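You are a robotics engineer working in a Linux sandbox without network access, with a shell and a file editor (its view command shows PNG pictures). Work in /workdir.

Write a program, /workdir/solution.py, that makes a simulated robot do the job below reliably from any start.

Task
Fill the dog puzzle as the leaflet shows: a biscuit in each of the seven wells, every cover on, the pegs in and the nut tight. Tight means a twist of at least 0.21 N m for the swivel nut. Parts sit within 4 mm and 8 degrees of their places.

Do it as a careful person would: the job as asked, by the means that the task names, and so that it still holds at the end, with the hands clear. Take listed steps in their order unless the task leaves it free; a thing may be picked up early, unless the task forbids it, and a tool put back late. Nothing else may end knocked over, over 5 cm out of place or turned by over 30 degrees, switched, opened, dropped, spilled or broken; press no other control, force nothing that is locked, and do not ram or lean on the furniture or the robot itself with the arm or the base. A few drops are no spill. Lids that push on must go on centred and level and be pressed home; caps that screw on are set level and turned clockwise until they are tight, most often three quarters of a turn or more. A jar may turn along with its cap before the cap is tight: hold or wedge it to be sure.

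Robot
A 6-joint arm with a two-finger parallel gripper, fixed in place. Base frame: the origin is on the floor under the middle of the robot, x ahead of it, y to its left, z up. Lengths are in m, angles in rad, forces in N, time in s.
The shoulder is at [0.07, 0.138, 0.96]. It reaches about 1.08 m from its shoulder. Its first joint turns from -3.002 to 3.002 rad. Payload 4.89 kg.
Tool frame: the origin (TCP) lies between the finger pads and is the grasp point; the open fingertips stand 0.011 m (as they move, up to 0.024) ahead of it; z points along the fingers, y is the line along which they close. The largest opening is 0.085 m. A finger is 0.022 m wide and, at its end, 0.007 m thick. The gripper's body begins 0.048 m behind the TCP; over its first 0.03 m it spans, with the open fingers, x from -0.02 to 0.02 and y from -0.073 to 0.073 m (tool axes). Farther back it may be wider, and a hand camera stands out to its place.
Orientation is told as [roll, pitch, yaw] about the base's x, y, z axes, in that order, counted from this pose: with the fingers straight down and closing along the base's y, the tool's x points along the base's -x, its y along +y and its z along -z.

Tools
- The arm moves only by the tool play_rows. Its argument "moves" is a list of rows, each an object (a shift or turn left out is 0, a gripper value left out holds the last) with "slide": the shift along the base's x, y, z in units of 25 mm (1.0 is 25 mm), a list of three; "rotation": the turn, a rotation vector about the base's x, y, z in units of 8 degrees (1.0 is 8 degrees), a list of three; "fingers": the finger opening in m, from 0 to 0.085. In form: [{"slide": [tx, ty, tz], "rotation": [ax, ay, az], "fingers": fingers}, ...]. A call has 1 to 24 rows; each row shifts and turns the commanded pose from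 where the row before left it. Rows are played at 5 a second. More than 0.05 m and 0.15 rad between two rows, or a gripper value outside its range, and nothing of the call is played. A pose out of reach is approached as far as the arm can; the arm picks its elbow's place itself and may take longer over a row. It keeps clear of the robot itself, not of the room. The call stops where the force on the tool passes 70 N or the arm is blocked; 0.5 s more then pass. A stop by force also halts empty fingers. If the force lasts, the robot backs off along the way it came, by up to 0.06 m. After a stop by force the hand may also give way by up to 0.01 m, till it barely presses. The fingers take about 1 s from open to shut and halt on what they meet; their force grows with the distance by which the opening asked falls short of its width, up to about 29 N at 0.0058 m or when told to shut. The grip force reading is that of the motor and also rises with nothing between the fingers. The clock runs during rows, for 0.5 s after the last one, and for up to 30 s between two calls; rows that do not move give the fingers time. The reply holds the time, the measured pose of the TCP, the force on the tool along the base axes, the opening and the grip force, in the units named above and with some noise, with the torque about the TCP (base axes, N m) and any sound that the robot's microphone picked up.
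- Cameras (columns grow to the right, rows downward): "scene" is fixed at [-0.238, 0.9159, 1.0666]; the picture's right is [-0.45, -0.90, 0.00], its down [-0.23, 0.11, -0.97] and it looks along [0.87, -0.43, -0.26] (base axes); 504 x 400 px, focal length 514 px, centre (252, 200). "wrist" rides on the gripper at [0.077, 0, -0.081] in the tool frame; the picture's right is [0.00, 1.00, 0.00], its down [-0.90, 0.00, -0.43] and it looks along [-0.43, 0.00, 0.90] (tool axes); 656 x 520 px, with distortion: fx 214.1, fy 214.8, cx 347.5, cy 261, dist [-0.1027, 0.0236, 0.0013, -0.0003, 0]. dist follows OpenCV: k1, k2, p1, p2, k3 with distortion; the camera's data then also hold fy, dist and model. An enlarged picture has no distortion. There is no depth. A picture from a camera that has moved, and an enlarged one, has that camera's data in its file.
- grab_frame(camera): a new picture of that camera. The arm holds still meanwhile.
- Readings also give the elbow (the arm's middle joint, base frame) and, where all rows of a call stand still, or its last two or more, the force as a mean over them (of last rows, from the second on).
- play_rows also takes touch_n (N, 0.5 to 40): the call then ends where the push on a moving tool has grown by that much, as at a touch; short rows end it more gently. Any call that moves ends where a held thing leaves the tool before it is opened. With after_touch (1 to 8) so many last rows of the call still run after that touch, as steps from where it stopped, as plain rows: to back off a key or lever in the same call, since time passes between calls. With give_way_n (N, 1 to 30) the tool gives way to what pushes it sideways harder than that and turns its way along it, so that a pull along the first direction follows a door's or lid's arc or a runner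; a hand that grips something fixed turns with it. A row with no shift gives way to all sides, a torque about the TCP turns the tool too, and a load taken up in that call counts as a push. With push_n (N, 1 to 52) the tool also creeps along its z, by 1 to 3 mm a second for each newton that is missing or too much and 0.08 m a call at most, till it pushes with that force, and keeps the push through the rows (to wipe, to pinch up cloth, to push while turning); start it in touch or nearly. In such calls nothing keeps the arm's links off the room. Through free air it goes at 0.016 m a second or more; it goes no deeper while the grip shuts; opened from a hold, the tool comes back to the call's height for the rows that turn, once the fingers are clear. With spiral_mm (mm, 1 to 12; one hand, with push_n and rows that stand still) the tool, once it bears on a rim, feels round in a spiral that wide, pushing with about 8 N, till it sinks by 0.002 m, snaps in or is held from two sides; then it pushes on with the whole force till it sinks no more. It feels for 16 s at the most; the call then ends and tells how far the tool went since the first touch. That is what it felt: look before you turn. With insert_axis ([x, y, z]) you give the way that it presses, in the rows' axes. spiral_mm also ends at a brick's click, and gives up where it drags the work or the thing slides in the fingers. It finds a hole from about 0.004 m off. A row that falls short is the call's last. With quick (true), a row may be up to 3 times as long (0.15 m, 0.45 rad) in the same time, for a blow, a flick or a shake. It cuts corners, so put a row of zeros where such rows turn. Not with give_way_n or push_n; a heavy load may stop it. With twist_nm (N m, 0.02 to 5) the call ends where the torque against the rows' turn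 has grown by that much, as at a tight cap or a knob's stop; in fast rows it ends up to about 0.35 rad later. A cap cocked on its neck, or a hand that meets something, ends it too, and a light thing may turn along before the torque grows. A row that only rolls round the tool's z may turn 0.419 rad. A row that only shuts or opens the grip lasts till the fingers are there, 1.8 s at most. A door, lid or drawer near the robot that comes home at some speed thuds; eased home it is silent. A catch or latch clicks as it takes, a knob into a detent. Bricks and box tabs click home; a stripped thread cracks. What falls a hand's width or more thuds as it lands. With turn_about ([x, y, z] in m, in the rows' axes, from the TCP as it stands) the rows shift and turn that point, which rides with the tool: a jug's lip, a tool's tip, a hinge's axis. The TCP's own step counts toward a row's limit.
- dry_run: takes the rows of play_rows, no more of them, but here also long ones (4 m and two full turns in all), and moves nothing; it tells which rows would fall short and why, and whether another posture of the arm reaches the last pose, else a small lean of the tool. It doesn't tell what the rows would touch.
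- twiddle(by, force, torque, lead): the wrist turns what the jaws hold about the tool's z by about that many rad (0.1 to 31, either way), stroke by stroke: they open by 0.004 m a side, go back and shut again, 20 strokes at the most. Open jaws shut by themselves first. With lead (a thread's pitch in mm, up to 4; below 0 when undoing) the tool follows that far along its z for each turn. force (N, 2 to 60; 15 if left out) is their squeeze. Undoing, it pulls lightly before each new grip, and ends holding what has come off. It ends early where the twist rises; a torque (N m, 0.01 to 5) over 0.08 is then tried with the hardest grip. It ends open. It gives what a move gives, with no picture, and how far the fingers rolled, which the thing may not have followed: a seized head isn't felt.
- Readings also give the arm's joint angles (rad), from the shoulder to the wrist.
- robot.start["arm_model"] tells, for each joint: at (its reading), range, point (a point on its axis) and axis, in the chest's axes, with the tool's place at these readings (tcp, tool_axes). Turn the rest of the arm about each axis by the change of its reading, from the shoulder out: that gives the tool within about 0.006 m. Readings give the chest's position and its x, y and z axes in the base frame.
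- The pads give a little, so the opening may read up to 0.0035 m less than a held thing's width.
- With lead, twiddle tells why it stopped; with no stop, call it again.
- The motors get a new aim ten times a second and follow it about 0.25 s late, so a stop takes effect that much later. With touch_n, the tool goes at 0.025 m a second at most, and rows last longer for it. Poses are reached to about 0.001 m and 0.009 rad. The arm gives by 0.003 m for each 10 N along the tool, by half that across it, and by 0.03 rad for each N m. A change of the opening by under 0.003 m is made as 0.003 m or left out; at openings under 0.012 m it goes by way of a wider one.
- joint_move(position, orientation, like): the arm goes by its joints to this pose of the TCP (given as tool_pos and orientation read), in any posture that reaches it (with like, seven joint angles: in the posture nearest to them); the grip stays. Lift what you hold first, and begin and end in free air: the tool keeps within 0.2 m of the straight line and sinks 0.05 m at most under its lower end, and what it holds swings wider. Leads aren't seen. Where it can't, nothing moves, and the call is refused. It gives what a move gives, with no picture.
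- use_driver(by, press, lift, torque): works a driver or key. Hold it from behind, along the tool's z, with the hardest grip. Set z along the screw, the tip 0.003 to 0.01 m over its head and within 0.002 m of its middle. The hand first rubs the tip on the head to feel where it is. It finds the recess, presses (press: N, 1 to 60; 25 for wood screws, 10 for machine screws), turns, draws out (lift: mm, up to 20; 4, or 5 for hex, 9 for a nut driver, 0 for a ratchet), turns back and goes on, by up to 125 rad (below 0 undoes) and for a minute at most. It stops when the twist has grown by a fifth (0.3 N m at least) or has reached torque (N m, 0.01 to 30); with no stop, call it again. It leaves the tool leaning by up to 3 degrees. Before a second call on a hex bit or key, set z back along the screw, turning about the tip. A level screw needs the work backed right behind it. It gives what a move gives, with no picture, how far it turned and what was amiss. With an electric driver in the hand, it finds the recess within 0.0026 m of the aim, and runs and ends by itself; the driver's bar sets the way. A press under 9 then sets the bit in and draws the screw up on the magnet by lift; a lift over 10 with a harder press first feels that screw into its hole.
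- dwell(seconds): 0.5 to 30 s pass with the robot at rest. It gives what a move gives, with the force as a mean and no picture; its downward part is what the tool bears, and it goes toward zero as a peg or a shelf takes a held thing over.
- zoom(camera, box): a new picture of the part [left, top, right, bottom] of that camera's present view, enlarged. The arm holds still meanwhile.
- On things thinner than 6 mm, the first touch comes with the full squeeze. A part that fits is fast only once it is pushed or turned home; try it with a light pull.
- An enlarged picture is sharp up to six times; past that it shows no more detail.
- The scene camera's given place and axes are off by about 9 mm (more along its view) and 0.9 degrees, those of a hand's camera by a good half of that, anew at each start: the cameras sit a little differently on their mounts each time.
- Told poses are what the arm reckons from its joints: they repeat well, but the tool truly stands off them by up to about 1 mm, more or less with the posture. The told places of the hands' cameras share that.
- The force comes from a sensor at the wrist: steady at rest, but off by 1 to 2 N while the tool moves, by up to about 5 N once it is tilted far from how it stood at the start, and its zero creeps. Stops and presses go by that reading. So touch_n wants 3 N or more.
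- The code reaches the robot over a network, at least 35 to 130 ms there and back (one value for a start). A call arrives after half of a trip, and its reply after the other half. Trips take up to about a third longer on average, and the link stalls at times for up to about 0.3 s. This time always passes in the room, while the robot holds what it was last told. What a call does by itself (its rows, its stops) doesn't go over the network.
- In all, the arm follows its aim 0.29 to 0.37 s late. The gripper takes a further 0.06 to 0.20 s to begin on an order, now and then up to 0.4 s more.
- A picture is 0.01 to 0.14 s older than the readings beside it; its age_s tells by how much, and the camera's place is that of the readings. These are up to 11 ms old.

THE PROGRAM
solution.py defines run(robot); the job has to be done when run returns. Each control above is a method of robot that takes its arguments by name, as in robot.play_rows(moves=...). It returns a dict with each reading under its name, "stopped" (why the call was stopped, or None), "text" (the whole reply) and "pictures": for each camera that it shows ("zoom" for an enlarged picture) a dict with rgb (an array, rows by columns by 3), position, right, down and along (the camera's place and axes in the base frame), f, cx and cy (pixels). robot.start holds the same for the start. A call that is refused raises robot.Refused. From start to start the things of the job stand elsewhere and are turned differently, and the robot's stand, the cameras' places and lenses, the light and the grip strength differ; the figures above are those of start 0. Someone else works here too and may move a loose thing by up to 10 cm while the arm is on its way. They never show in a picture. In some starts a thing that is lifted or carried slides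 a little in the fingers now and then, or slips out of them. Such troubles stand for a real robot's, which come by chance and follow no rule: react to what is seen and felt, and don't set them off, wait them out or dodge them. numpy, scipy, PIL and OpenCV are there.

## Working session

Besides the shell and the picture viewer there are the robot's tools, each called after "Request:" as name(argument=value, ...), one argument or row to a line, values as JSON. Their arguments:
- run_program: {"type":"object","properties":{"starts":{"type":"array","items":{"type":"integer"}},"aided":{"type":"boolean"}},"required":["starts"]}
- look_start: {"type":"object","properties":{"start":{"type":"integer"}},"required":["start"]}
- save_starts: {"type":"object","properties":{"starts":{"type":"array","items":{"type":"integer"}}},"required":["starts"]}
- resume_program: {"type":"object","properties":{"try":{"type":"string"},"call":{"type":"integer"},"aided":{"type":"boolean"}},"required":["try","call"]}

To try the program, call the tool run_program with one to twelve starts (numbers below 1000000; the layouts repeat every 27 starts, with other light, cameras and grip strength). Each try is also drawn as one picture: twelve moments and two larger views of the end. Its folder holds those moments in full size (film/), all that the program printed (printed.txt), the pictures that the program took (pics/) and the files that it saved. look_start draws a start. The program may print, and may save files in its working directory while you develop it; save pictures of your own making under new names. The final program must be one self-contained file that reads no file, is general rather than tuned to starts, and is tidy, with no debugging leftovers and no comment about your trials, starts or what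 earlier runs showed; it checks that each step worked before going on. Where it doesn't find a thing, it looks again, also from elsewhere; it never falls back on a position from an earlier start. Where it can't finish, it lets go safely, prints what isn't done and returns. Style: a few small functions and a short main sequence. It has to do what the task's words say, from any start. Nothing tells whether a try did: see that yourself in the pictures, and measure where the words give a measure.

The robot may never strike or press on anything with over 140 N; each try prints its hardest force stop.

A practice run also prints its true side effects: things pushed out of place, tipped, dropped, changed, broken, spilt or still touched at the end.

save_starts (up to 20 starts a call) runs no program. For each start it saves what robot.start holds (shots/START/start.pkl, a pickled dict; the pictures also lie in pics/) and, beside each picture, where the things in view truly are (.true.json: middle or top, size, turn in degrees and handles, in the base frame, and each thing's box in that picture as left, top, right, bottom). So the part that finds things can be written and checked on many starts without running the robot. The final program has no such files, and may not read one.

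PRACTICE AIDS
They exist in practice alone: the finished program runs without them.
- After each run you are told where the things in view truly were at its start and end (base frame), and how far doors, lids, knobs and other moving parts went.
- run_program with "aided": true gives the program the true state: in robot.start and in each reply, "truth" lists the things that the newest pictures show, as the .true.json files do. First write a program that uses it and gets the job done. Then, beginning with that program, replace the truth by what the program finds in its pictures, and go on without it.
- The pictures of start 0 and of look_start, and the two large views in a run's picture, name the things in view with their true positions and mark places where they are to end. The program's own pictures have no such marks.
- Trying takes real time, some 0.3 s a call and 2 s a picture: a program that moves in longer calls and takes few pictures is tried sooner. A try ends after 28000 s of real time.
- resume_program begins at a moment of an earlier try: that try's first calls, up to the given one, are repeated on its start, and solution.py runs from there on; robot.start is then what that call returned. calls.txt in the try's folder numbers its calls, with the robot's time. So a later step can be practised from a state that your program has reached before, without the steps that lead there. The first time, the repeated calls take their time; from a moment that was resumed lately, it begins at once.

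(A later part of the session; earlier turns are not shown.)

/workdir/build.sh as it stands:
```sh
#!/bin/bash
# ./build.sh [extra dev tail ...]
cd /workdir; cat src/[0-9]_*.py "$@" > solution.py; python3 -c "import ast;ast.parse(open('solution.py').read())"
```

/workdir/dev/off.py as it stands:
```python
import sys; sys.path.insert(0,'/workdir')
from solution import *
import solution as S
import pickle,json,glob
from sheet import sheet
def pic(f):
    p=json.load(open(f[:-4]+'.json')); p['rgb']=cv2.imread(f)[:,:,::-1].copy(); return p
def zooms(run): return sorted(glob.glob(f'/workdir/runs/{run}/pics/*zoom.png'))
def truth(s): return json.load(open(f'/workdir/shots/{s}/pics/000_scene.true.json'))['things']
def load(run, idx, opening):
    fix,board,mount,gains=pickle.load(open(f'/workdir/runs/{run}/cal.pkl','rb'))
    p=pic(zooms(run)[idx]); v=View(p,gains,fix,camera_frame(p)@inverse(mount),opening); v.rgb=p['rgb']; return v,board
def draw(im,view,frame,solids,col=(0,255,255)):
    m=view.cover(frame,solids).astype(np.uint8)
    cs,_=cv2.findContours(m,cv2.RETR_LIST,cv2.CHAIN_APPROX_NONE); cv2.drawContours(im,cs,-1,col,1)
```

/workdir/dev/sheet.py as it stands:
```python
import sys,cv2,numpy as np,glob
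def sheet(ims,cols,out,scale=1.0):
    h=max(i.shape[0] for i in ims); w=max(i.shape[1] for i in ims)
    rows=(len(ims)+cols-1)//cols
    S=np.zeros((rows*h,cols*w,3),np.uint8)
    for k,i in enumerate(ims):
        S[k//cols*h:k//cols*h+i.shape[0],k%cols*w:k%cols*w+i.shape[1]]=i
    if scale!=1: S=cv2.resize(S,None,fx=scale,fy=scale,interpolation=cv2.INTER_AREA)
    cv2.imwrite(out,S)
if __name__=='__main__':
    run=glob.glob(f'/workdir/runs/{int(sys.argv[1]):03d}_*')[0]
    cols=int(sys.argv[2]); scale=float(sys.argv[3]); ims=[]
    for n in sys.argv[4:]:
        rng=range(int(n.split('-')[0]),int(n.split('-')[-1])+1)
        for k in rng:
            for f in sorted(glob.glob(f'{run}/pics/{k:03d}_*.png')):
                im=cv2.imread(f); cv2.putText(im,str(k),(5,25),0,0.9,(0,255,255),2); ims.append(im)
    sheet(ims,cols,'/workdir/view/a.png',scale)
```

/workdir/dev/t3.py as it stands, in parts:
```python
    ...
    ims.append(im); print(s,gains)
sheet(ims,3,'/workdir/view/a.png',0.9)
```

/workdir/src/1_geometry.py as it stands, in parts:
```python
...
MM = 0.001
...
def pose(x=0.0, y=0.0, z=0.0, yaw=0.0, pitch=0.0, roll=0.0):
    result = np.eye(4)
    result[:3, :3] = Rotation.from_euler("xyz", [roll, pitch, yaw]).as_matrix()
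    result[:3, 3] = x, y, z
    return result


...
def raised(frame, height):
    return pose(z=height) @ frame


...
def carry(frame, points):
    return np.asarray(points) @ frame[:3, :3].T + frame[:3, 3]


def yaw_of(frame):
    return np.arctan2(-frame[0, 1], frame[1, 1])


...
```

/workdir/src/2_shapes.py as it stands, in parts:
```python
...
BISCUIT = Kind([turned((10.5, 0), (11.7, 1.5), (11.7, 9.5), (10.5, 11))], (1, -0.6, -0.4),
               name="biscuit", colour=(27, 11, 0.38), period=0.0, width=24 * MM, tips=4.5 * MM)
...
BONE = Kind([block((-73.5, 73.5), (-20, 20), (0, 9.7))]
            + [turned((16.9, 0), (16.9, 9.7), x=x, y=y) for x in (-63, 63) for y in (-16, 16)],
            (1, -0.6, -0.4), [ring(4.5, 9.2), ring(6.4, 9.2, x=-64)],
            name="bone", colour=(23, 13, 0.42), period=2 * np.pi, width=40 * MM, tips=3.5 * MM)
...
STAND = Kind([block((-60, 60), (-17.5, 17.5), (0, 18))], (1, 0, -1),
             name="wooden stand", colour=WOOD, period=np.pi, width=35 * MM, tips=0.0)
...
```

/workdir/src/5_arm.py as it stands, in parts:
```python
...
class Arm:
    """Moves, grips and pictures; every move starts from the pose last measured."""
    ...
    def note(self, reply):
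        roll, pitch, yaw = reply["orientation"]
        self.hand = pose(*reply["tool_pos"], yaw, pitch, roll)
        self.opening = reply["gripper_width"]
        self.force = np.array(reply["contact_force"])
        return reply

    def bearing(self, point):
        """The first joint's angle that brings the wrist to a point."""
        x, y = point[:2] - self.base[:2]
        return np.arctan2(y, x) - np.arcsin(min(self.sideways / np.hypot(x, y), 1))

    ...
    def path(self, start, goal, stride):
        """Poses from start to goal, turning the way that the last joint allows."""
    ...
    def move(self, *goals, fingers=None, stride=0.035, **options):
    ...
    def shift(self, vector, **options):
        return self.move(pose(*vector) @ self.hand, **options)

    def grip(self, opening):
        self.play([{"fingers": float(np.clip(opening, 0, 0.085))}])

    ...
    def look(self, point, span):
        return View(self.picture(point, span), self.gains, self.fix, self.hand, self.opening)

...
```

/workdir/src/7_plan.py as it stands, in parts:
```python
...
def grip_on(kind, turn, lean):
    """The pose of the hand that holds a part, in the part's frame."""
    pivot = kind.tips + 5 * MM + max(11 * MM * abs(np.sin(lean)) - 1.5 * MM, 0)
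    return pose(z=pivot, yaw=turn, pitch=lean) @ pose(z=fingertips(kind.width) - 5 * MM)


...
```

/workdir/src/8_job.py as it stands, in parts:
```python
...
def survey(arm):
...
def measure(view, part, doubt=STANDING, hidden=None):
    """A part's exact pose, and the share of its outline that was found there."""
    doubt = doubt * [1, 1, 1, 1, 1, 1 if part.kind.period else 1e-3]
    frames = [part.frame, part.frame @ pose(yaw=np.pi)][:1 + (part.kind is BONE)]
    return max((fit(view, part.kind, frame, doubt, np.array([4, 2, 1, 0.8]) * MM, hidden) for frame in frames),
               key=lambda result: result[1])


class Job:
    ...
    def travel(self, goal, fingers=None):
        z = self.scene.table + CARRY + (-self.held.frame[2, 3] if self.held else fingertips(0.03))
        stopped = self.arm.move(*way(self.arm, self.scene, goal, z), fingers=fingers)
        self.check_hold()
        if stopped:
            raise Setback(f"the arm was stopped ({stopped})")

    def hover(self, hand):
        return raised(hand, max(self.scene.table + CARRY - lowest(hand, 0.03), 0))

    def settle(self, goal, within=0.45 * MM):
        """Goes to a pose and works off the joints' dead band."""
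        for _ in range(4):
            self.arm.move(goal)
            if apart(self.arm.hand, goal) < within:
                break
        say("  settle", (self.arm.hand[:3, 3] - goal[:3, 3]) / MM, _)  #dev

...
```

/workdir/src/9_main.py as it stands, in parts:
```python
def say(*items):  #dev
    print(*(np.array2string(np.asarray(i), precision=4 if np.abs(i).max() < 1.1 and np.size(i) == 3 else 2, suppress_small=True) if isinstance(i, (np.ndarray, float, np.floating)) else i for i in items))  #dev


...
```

View /workdir/runs/010_start7/film.png

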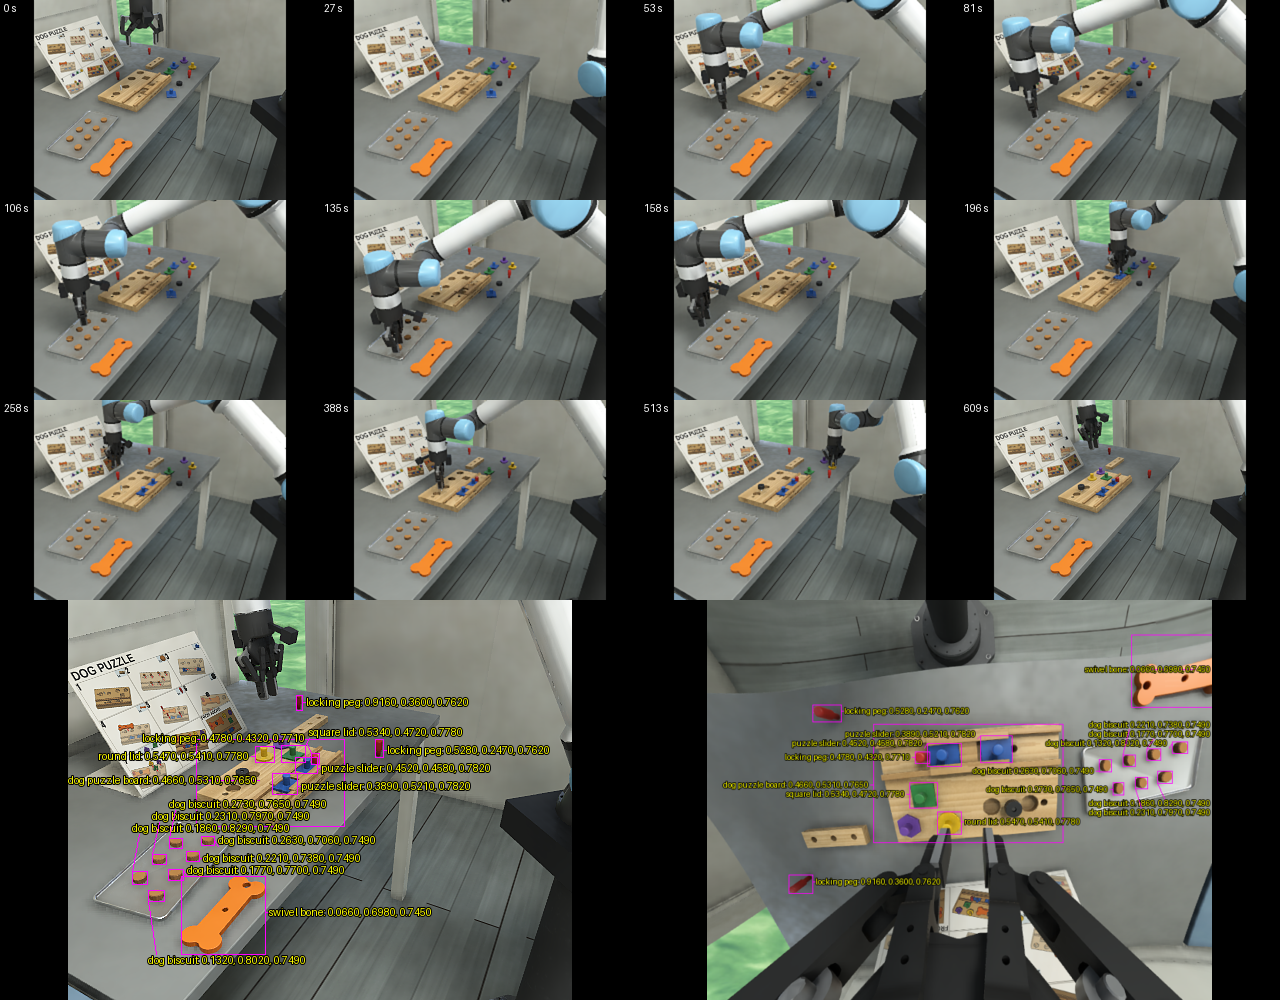

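```bash
cd /workdir; grep -v -E '^(tool_pos|orientation|contact_force|gripper_width|grip_force|joint angles|elbow|joints allow|chest)' runs/010_start7/printed.txt | cut -c1-260 | sed 's/stopped in row.*changed by as much.*/TOUCH/' | awk '/^nut/{f=1} f' | head -60; head -c 1500 runs/010_start7/calls.txt | cut -c1-150 | tail -5; grep -n zoom runs/010_start7/calls.txt | awk '{print $1,$2,$3,$4}' | tr '\n' ';' | cut -c1-1500; ls runs/010_start7/pics/*.png | wc -l
```

```text
nut
  seen nut [0.4697 0.3224 0.7411] -0. 0.96 0.9
  plan roll 6.68 -1.33 lean 0. True
  settle [ 0.5945 -0.4865  0.0087] 0
  grip 29.9 [ 0.1945 -0.1865  0.2105] [-0.3  0.8  0.6]
  held [ 0.14 -0.77 -0.   -0.    0.    0.    0.77] [ 1.05 -0.26 -1.33 -0.15 -0.17  0.    0.96]
  board [-0.2034  0.7536 -0.0812] 0.27 0.8
  settle [ 0.0892  0.3143 -0.0566] 0
  down [ 0.19 -0.29 -3.06] [ 0.1 -0.2 -0.2] None
  twiddle clock: 387.9
mean force: [-0.73, 0.54, -0.41]
ft_torque: [-0.03, -0.13, 0.0]
fingers rolled: 18.326
strokes: 7
  twiddle clock: 451.2
mean force: [-0.03, 0.07, -0.6]
ft_torque: [0.0, -0.04, 0.0]
fingers rolled: 15.708
strokes: 6
  twiddle clock: 486.9
mean force: [-0.42, -0.06, -0.84]
ft_torque: [0.0, -0.06, 0.02]
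fingers rolled: 3.63
strokes: 4
stopped: the twist at the wrist rose to the torque asked for
  twiddle clock: 499.9
mean force: [0.24, 0.62, -0.4]
ft_torque: [-0.1, 0.0, -0.02]
fingers rolled: 0.0
strokes: 2
stopped: the twist at the wrist rose to the torque asked for
round lid
  seen round lid [0.6333 0.1841 0.741 ] 0. 0.99 0.89
  plan roll -4.96 -6.6 lean 0. True
  settle [ 0.0972 -0.2735 -0.61  ] 0
  grip 17.7 [-0.1028 -0.2735  0.0791] [-0.4  0.4  0. ]
  held [-0.03 -0.57 -0.    0.   -0.    0.    0.64] [ 0.8  -0.67 -1.06 -0.04 -1.34 -0.    0.9 ]
  board [-0.0907 -0.3352 -0.0737] 0.07 0.76
  settle [ 0.08   -0.4679  0.299 ] 3
  down [-0.02   -0.0679 -0.401 ] [-0.4  0.2  0. ] TOUCH
  press clock: 523.8
mean force: [-3.49, -2.21, 13.18]
ft_torque: [-0.1, -0.2, -0.03]
  after [ 0.18    0.1321 -0.701 ]
square lid
  seen square lid [0.6085 0.3296 0.7409] 40. 0.98 0.93
  plan roll 6.07 -2.47 lean 0. True
  settle [-0.5721 -0.5213  0.6636] 0
  grip 17.7 [ 0.0279 -0.1213 -0.1455] [-0.2  0.7  0.5]
  held [ 0.01 -0.95 -0.   -0.   -0.    0.1   0.67] [ 1.01 -1.07 -1.33 -0.22 -1.35  0.03  1.  ]
  board [ 0.047  -0.2257  0.0809] 0.03 0.9
  settle [ 0.0705 -0.1245  0.6684] 2
  down [0.57 0.18 2.57] [-0.3  0.9 -0.8] TOUCH
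  press clock: 561.6
mean force: [0.05, 0.65, 6.77]
ft_torque: [-0.17, 0.09, -0.06]
the tool went since the first touch: [-0.0014, -0.0009, 0.0]
  after [-0.83 -0.52 -1.33]
  press clock: 563.5
mean force: [-11.63, -8.94, 14.23]
77 124.2 s play_rows
78 124.3 s zoom
79 125.4 s play_rows
80 126.3 s play_rows
81 128.
2:2 2.0 s zoom;3:3 2.1 s zoom;5:5 4.2 s zoom;7:7 7.2 s zoom;9:9 10.2 s zoom;11:11 12.4 s zoom;13:13 15.3 s zoom;15:15 20.7 s zoom;16:16 20.8 s zoom;18:18 23.8 s zoom;19:19 23.9 s zoom;21:21 27.0 s zoom;22:22 27.3 s zoom;24:24 36.8 s zoom;32:32 52.6 s zoom;40:40 67.9 s zoom;47:47 81.4 s zoom;54:54 95.1 s zoom;58:58 100.2 s zoom;62:62 104.2 s zoom;66:66 108.3 s zoom;70:70 112.4 s zoom;78:78 124.3 s zoom;82:82 128.5 s zoom;90:90 140.9 s zoom;94:94 144.9 s zoom;98:98 148.8 s zoom;102:102 153.0 s zoom;106:106 157.4 s zoom;110:110 161.5 s zoom;114:114 165.7 s zoom;118:118 169.9 s zoom;122:122 174.1 s zoom;126:126 178.3 s zoom;130:130 184.7 s zoom;137:137 195.3 s zoom;138:138 195.5 s zoom;147:147 207.3 s zoom;149:149 210.8 s zoom;155:155 222.3 s zoom;156:156 222.4 s zoom;163:163 247.7 s zoom;171:171 257.9 s zoom;177:177 267.9 s zoom;178:178 268.1 s zoom;188:188 285.7 s zoom;190:190 288.8 s zoom;194:194 294.7 s zoom;206:206 308.0 s zoom;211:211 317.7 s zoom;212:212 317.9 s zoom;221:221 501.9 s zoom;223:223 506.8 s zoom;228:228 516.4 s zoom;229:229 516.6 s zoom;238:238 527.5 s zoom;240:240 530.6 s zoom;245:245 539.3 s zoom;246:246 539.4 s zoom;255:255 566.6 s zoom;257:257 570.3 s zoom;262:262 579.6 s zoom;263:263 579.7 s zoom;273:273 607.0 s zoom;275:275 609.3 s zoom;
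67
```

```bash
cd /workdir; python3 - <<'E'
import sys; sys.path.insert(0,'dev')
from off import *
z=zooms('010_start7'); print(len(z))
ims=[]
for i in (13,17,26,32,35,36,37,40,44,45,46,47):
    im=cv2.imread(z[i]); cv2.putText(im,str(i),(5,25),0,0.9,(0,255,255),2); ims.append(im)
sheet(ims,4,'view/a.png',0.65)
E
```

```text
65
```

View /workdir/view/a.png

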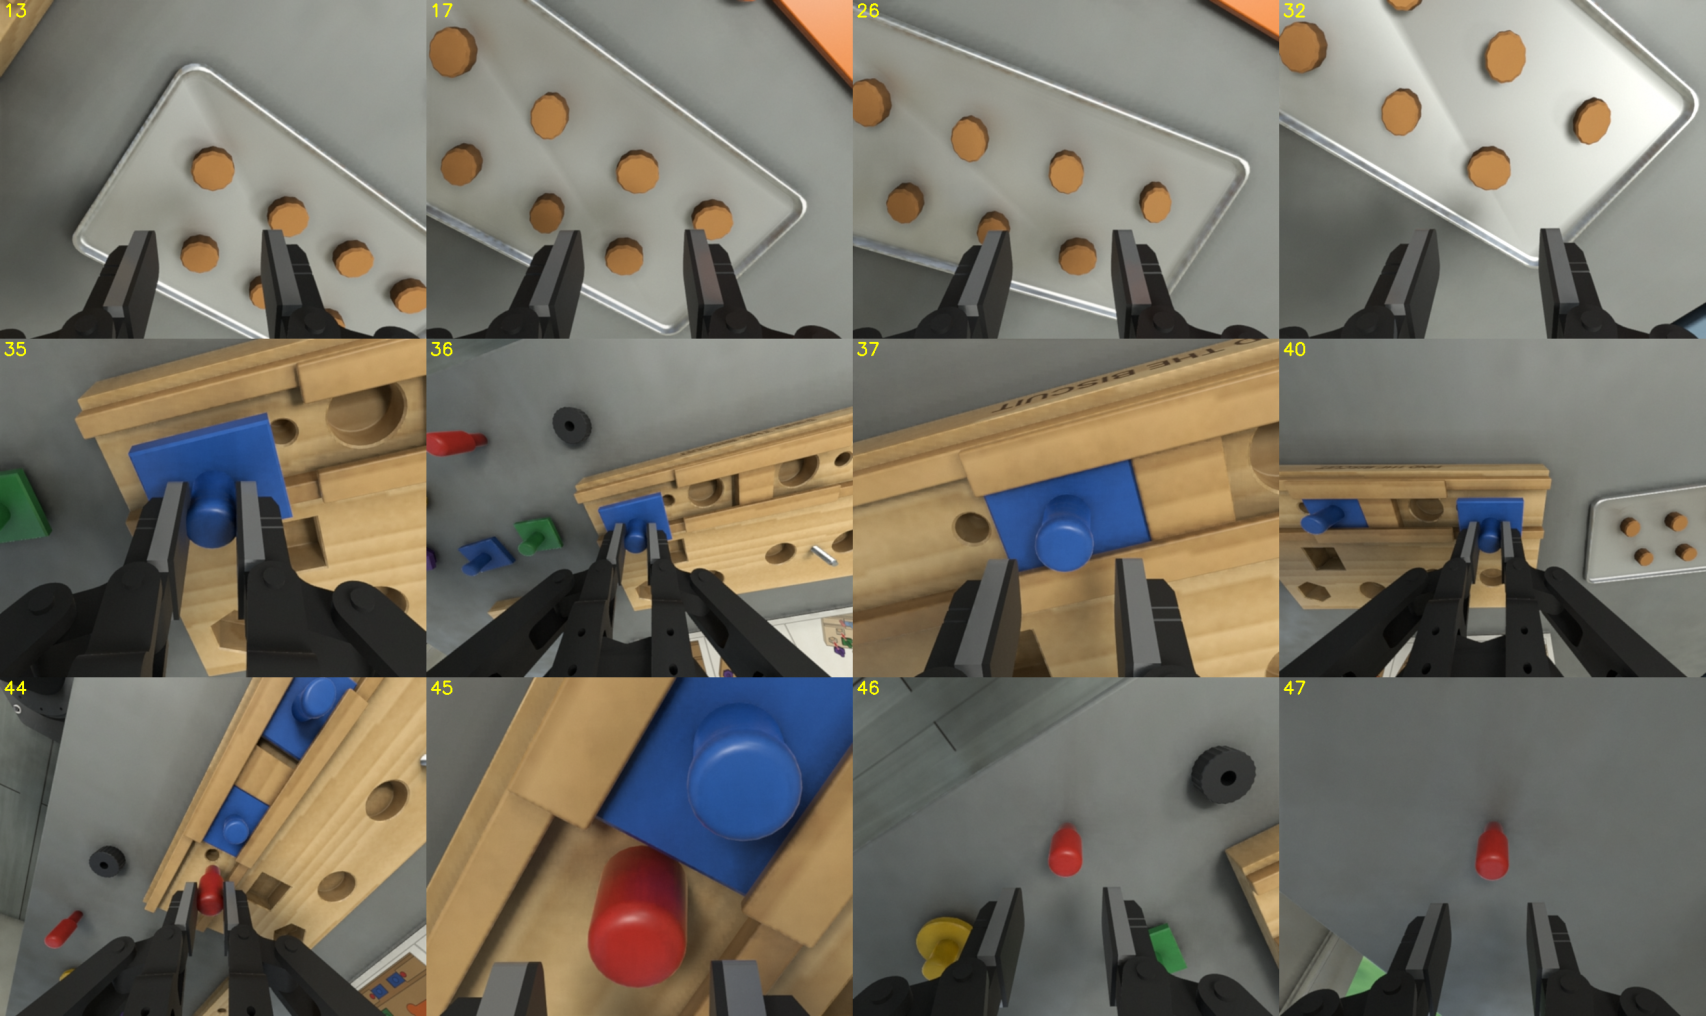

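```bash
cd /workdir; cat > dev/exp1.py <<'E'


def run(robot):
    arm = Arm(robot)
    scene = survey(arm)
    job = Job(arm, scene)
    say([(p.kind.name[:4], round(p.score, 2), np.round(p.frame[:3, 3], 2).tolist()) for p in scene.loose if p.kind in (BONE, STAND)])
    parts = sorted([p for p in scene.loose if p.kind is BISCUIT], key=lambda p: -p.score)[:7]
    for part, w in zip(parts, (23.5, 23, 22.5, 22, 21.5, 21, 20)):
        take = pose(*part.frame[:2, 3], scene.table + 4 * MM, arm.bearing(part.middle)) @ grip_on(BISCUIT, 0, 0)
        job.travel(job.hover(take), 0.036)
        v = arm.look(part.middle, 0.03)
        part.frame[2, 3] = scene.table + 3 * MM
        f, share = measure(v, part)
        take = pose(*f[:3, 3], yaw_of(take)) @ grip_on(BISCUIT, 0, 0)
        job.settle(job.hover(take))
        arm.move(take, touch_n=5)
        r = arm.note(robot.play_rows(moves=[{"fingers": w * MM}]))
        r2 = arm.note(robot.play_rows(moves=[{}] * 3))
        arm.shift([0, 0, 0.05]); arm.shift([0, -0.1, 0]); arm.shift([0, 0.1, 0])
        r3 = arm.note(robot.play_rows(moves=[{}] * 2))
        arm.look(carry(arm.hand, [0, 0, -0.02]), 0.03)
        say(w, [(round(x["gripper_width"] / MM, 1), x["grip_force"]) for x in (r, r2, r3)])
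        arm.move(raised(take, 0.5 * MM), touch_n=5)
        arm.grip(0.034)
        arm.move(job.hover(arm.hand))
        arm.look(part.middle, 0.03)
    for x, y in ((20, -8), (20, -125), (135, -8), (190, -8)):
        p = carry(scene.board, [x * MM, y * MM, 0])
        job.travel(pose(*p[:2], p[2] + 0.035, arm.bearing(p)), 0)
        arm.shift([0, 0, -0.045], touch_n=3, stride=0.004)
        z = arm.hand[2, 3]
        out = []
        for n in (3, 6):
            r = arm.note(robot.play_rows(moves=[{}] * 15, push_n=n))
            out.append((r["tool_pos"][2], r["mean force"][2]))
        say(x, y, round(z, 4), out)
        arm.shift([0, 0, 0.06])
E
./build.sh dev/exp1.py
```

```text
(no output)
```

Request:
run_program(
  starts=[7],
)

```text
start 7: the program ran to its end; ended at 232 s after 160 calls; force stops 0; side effects: none; picture: runs/011_start7/film.png
truly, at the start (base frame, m): dog puzzle board middle [0.472, 0.532, 0.765], turned -45.0 degrees; dog biscuit middle [0.133, 0.802, 0.749], turned -16.0 degrees; dog biscuit middle [0.177, 0.77, 0.749], turned 4.0 degrees; dog biscuit middle [0.22, 0.738, 0.749], turned 24.0 degrees; dog biscuit middle [0.264, 0.706, 0.749], turned 44.0 degrees; dog biscuit middle [0.186, 0.829, 0.749], turned 64.0 degrees; dog biscuit middle [0.23, 0.797, 0.749], turned 84.0 degrees; dog biscuit middle [0.273, 0.765, 0.749], turned 104.0 degrees; puzzle slider middle [0.387, 0.393, 0.755], turned -14.0 degrees; puzzle slider middle [0.681, 0.277, 0.755], turned -42.0 degrees; swivel bone middle [0.066, 0.698, 0.745], turned 139.0 degrees; locking peg middle [0.612, 0.602, 0.762], turned 91.0 degrees; locking peg middle [0.528, 0.247, 0.762], turned -82.0 degrees; locking peg middle [0.916, 0.36, 0.762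], turned 33.0 degrees; round lid middle [0.633, 0.185, 0.757], turned -156.0 degrees; square lid middle [0.608, 0.33, 0.757], turned -140.0 degrees
truly, at the end (base frame, m): dog puzzle board middle [0.472, 0.532, 0.765], turned -45.0 degrees; dog biscuit middle [0.134, 0.803, 0.749], turned -16.0 degrees; dog biscuit middle [0.177, 0.77, 0.749], turned 3.0 degrees; dog biscuit middle [0.22, 0.738, 0.749], turned 24.0 degrees; dog biscuit middle [0.265, 0.706, 0.749], turned 44.0 degrees; dog biscuit middle [0.187, 0.83, 0.749], turned 63.0 degrees; dog biscuit middle [0.23, 0.797, 0.749], turned 83.0 degrees; dog biscuit middle [0.275, 0.765, 0.749], turned 105.0 degrees; puzzle slider middle [0.387, 0.393, 0.755], turned -14.0 degrees; puzzle slider middle [0.681, 0.277, 0.755], turned -42.0 degrees; swivel bone middle [0.066, 0.698, 0.745], turned 139.0 degrees; locking peg middle [0.612, 0.602, 0.762], turned 91.0 degrees; locking peg middle [0.528, 0.247, 0.762], turned -82.0 degrees; locking peg middle [0.916, 0.36, 0.762], turned 33.0 degrees; round lid middle [0.633, 0.185, 0.757], turned -156.0 degrees; square lid middle [0.608, 0.33, 0.757], turned -140.0 degrees
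cal [ 6.13 -3.77 -0.06] [0.4718 0.5318 0.7667] -45.09 0.73
[('wood', np.float64(0.66), [0.07, 0.69, 0.74]), ('bone', np.float64(0.56), [0.38, 0.51, 0.77]), ('bone', np.float64(0.96), [0.07, 0.7, 0.74]), ('bone', np.float64(0.53), [0.51, 0.47, 0.77]), ('wood', np.float64(0.76), [0.74, 0.37, 0.74])]
  settle [-0.1538 -0.3485  0.3426] 3
23.5 [(23.7, 0.3), (23.7, 0.1), (23.7, 0.0)]
  settle [ 0.2933 -0.2596  0.6426] 1
23 [(23.7, 0.1), (23.7, 0.0), (23.7, 0.1)]
  settle [ 0.1716  0.0251 -0.2574] 0
22.5 [(23.1, 2.0), (23.1, 2.1), (23.1, 2.0)]
  settle [-0.2533 -0.2022  0.7426] 2
22 [(23.1, 3.3), (23.1, 3.3), (23.1, 3.5)]
  settle [ 0.4315 -0.2062  0.0426] 3
21.5 [(23.1, 3.3), (23.1, 3.4), (23.1, 3.4)]
  settle [ 0.2983 -0.946  -0.7574] 3
21 [(22.4, 5.7), (22.4, 6.7), (22.4, 6.0)]
  settle [0.1521 0.3704 0.1426] 1
20 [(22.9, 7.7), (22.9, 7.8), (22.9, 8.3)]
20 -8 0.79 [(0.791, 2.77), (0.791, 5.78)]
20 -125 0.76 [(0.7639, 2.96), (0.7639, 5.78)]
135 -8 0.79 [(0.791, 2.91), (0.791, 5.81)]
190 -8 0.76 [(0.764, 2.91), (0.764, 6.01)]
```

```bash
cd /workdir; python3 - <<'E'
import sys; sys.path.insert(0,'dev')
from off import *
z=zooms('011_start7'); print(len(z))
ims=[]
for k in range(3):
  for i in range(13+k,34,3):
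    im=cv2.imread(z[i]); cv2.putText(im,str(i),(5,45),0,1.5,(0,255,255),2); ims.append(im)
sheet(ims,7,'view/a.png',0.4)
E
```

```text
34
```

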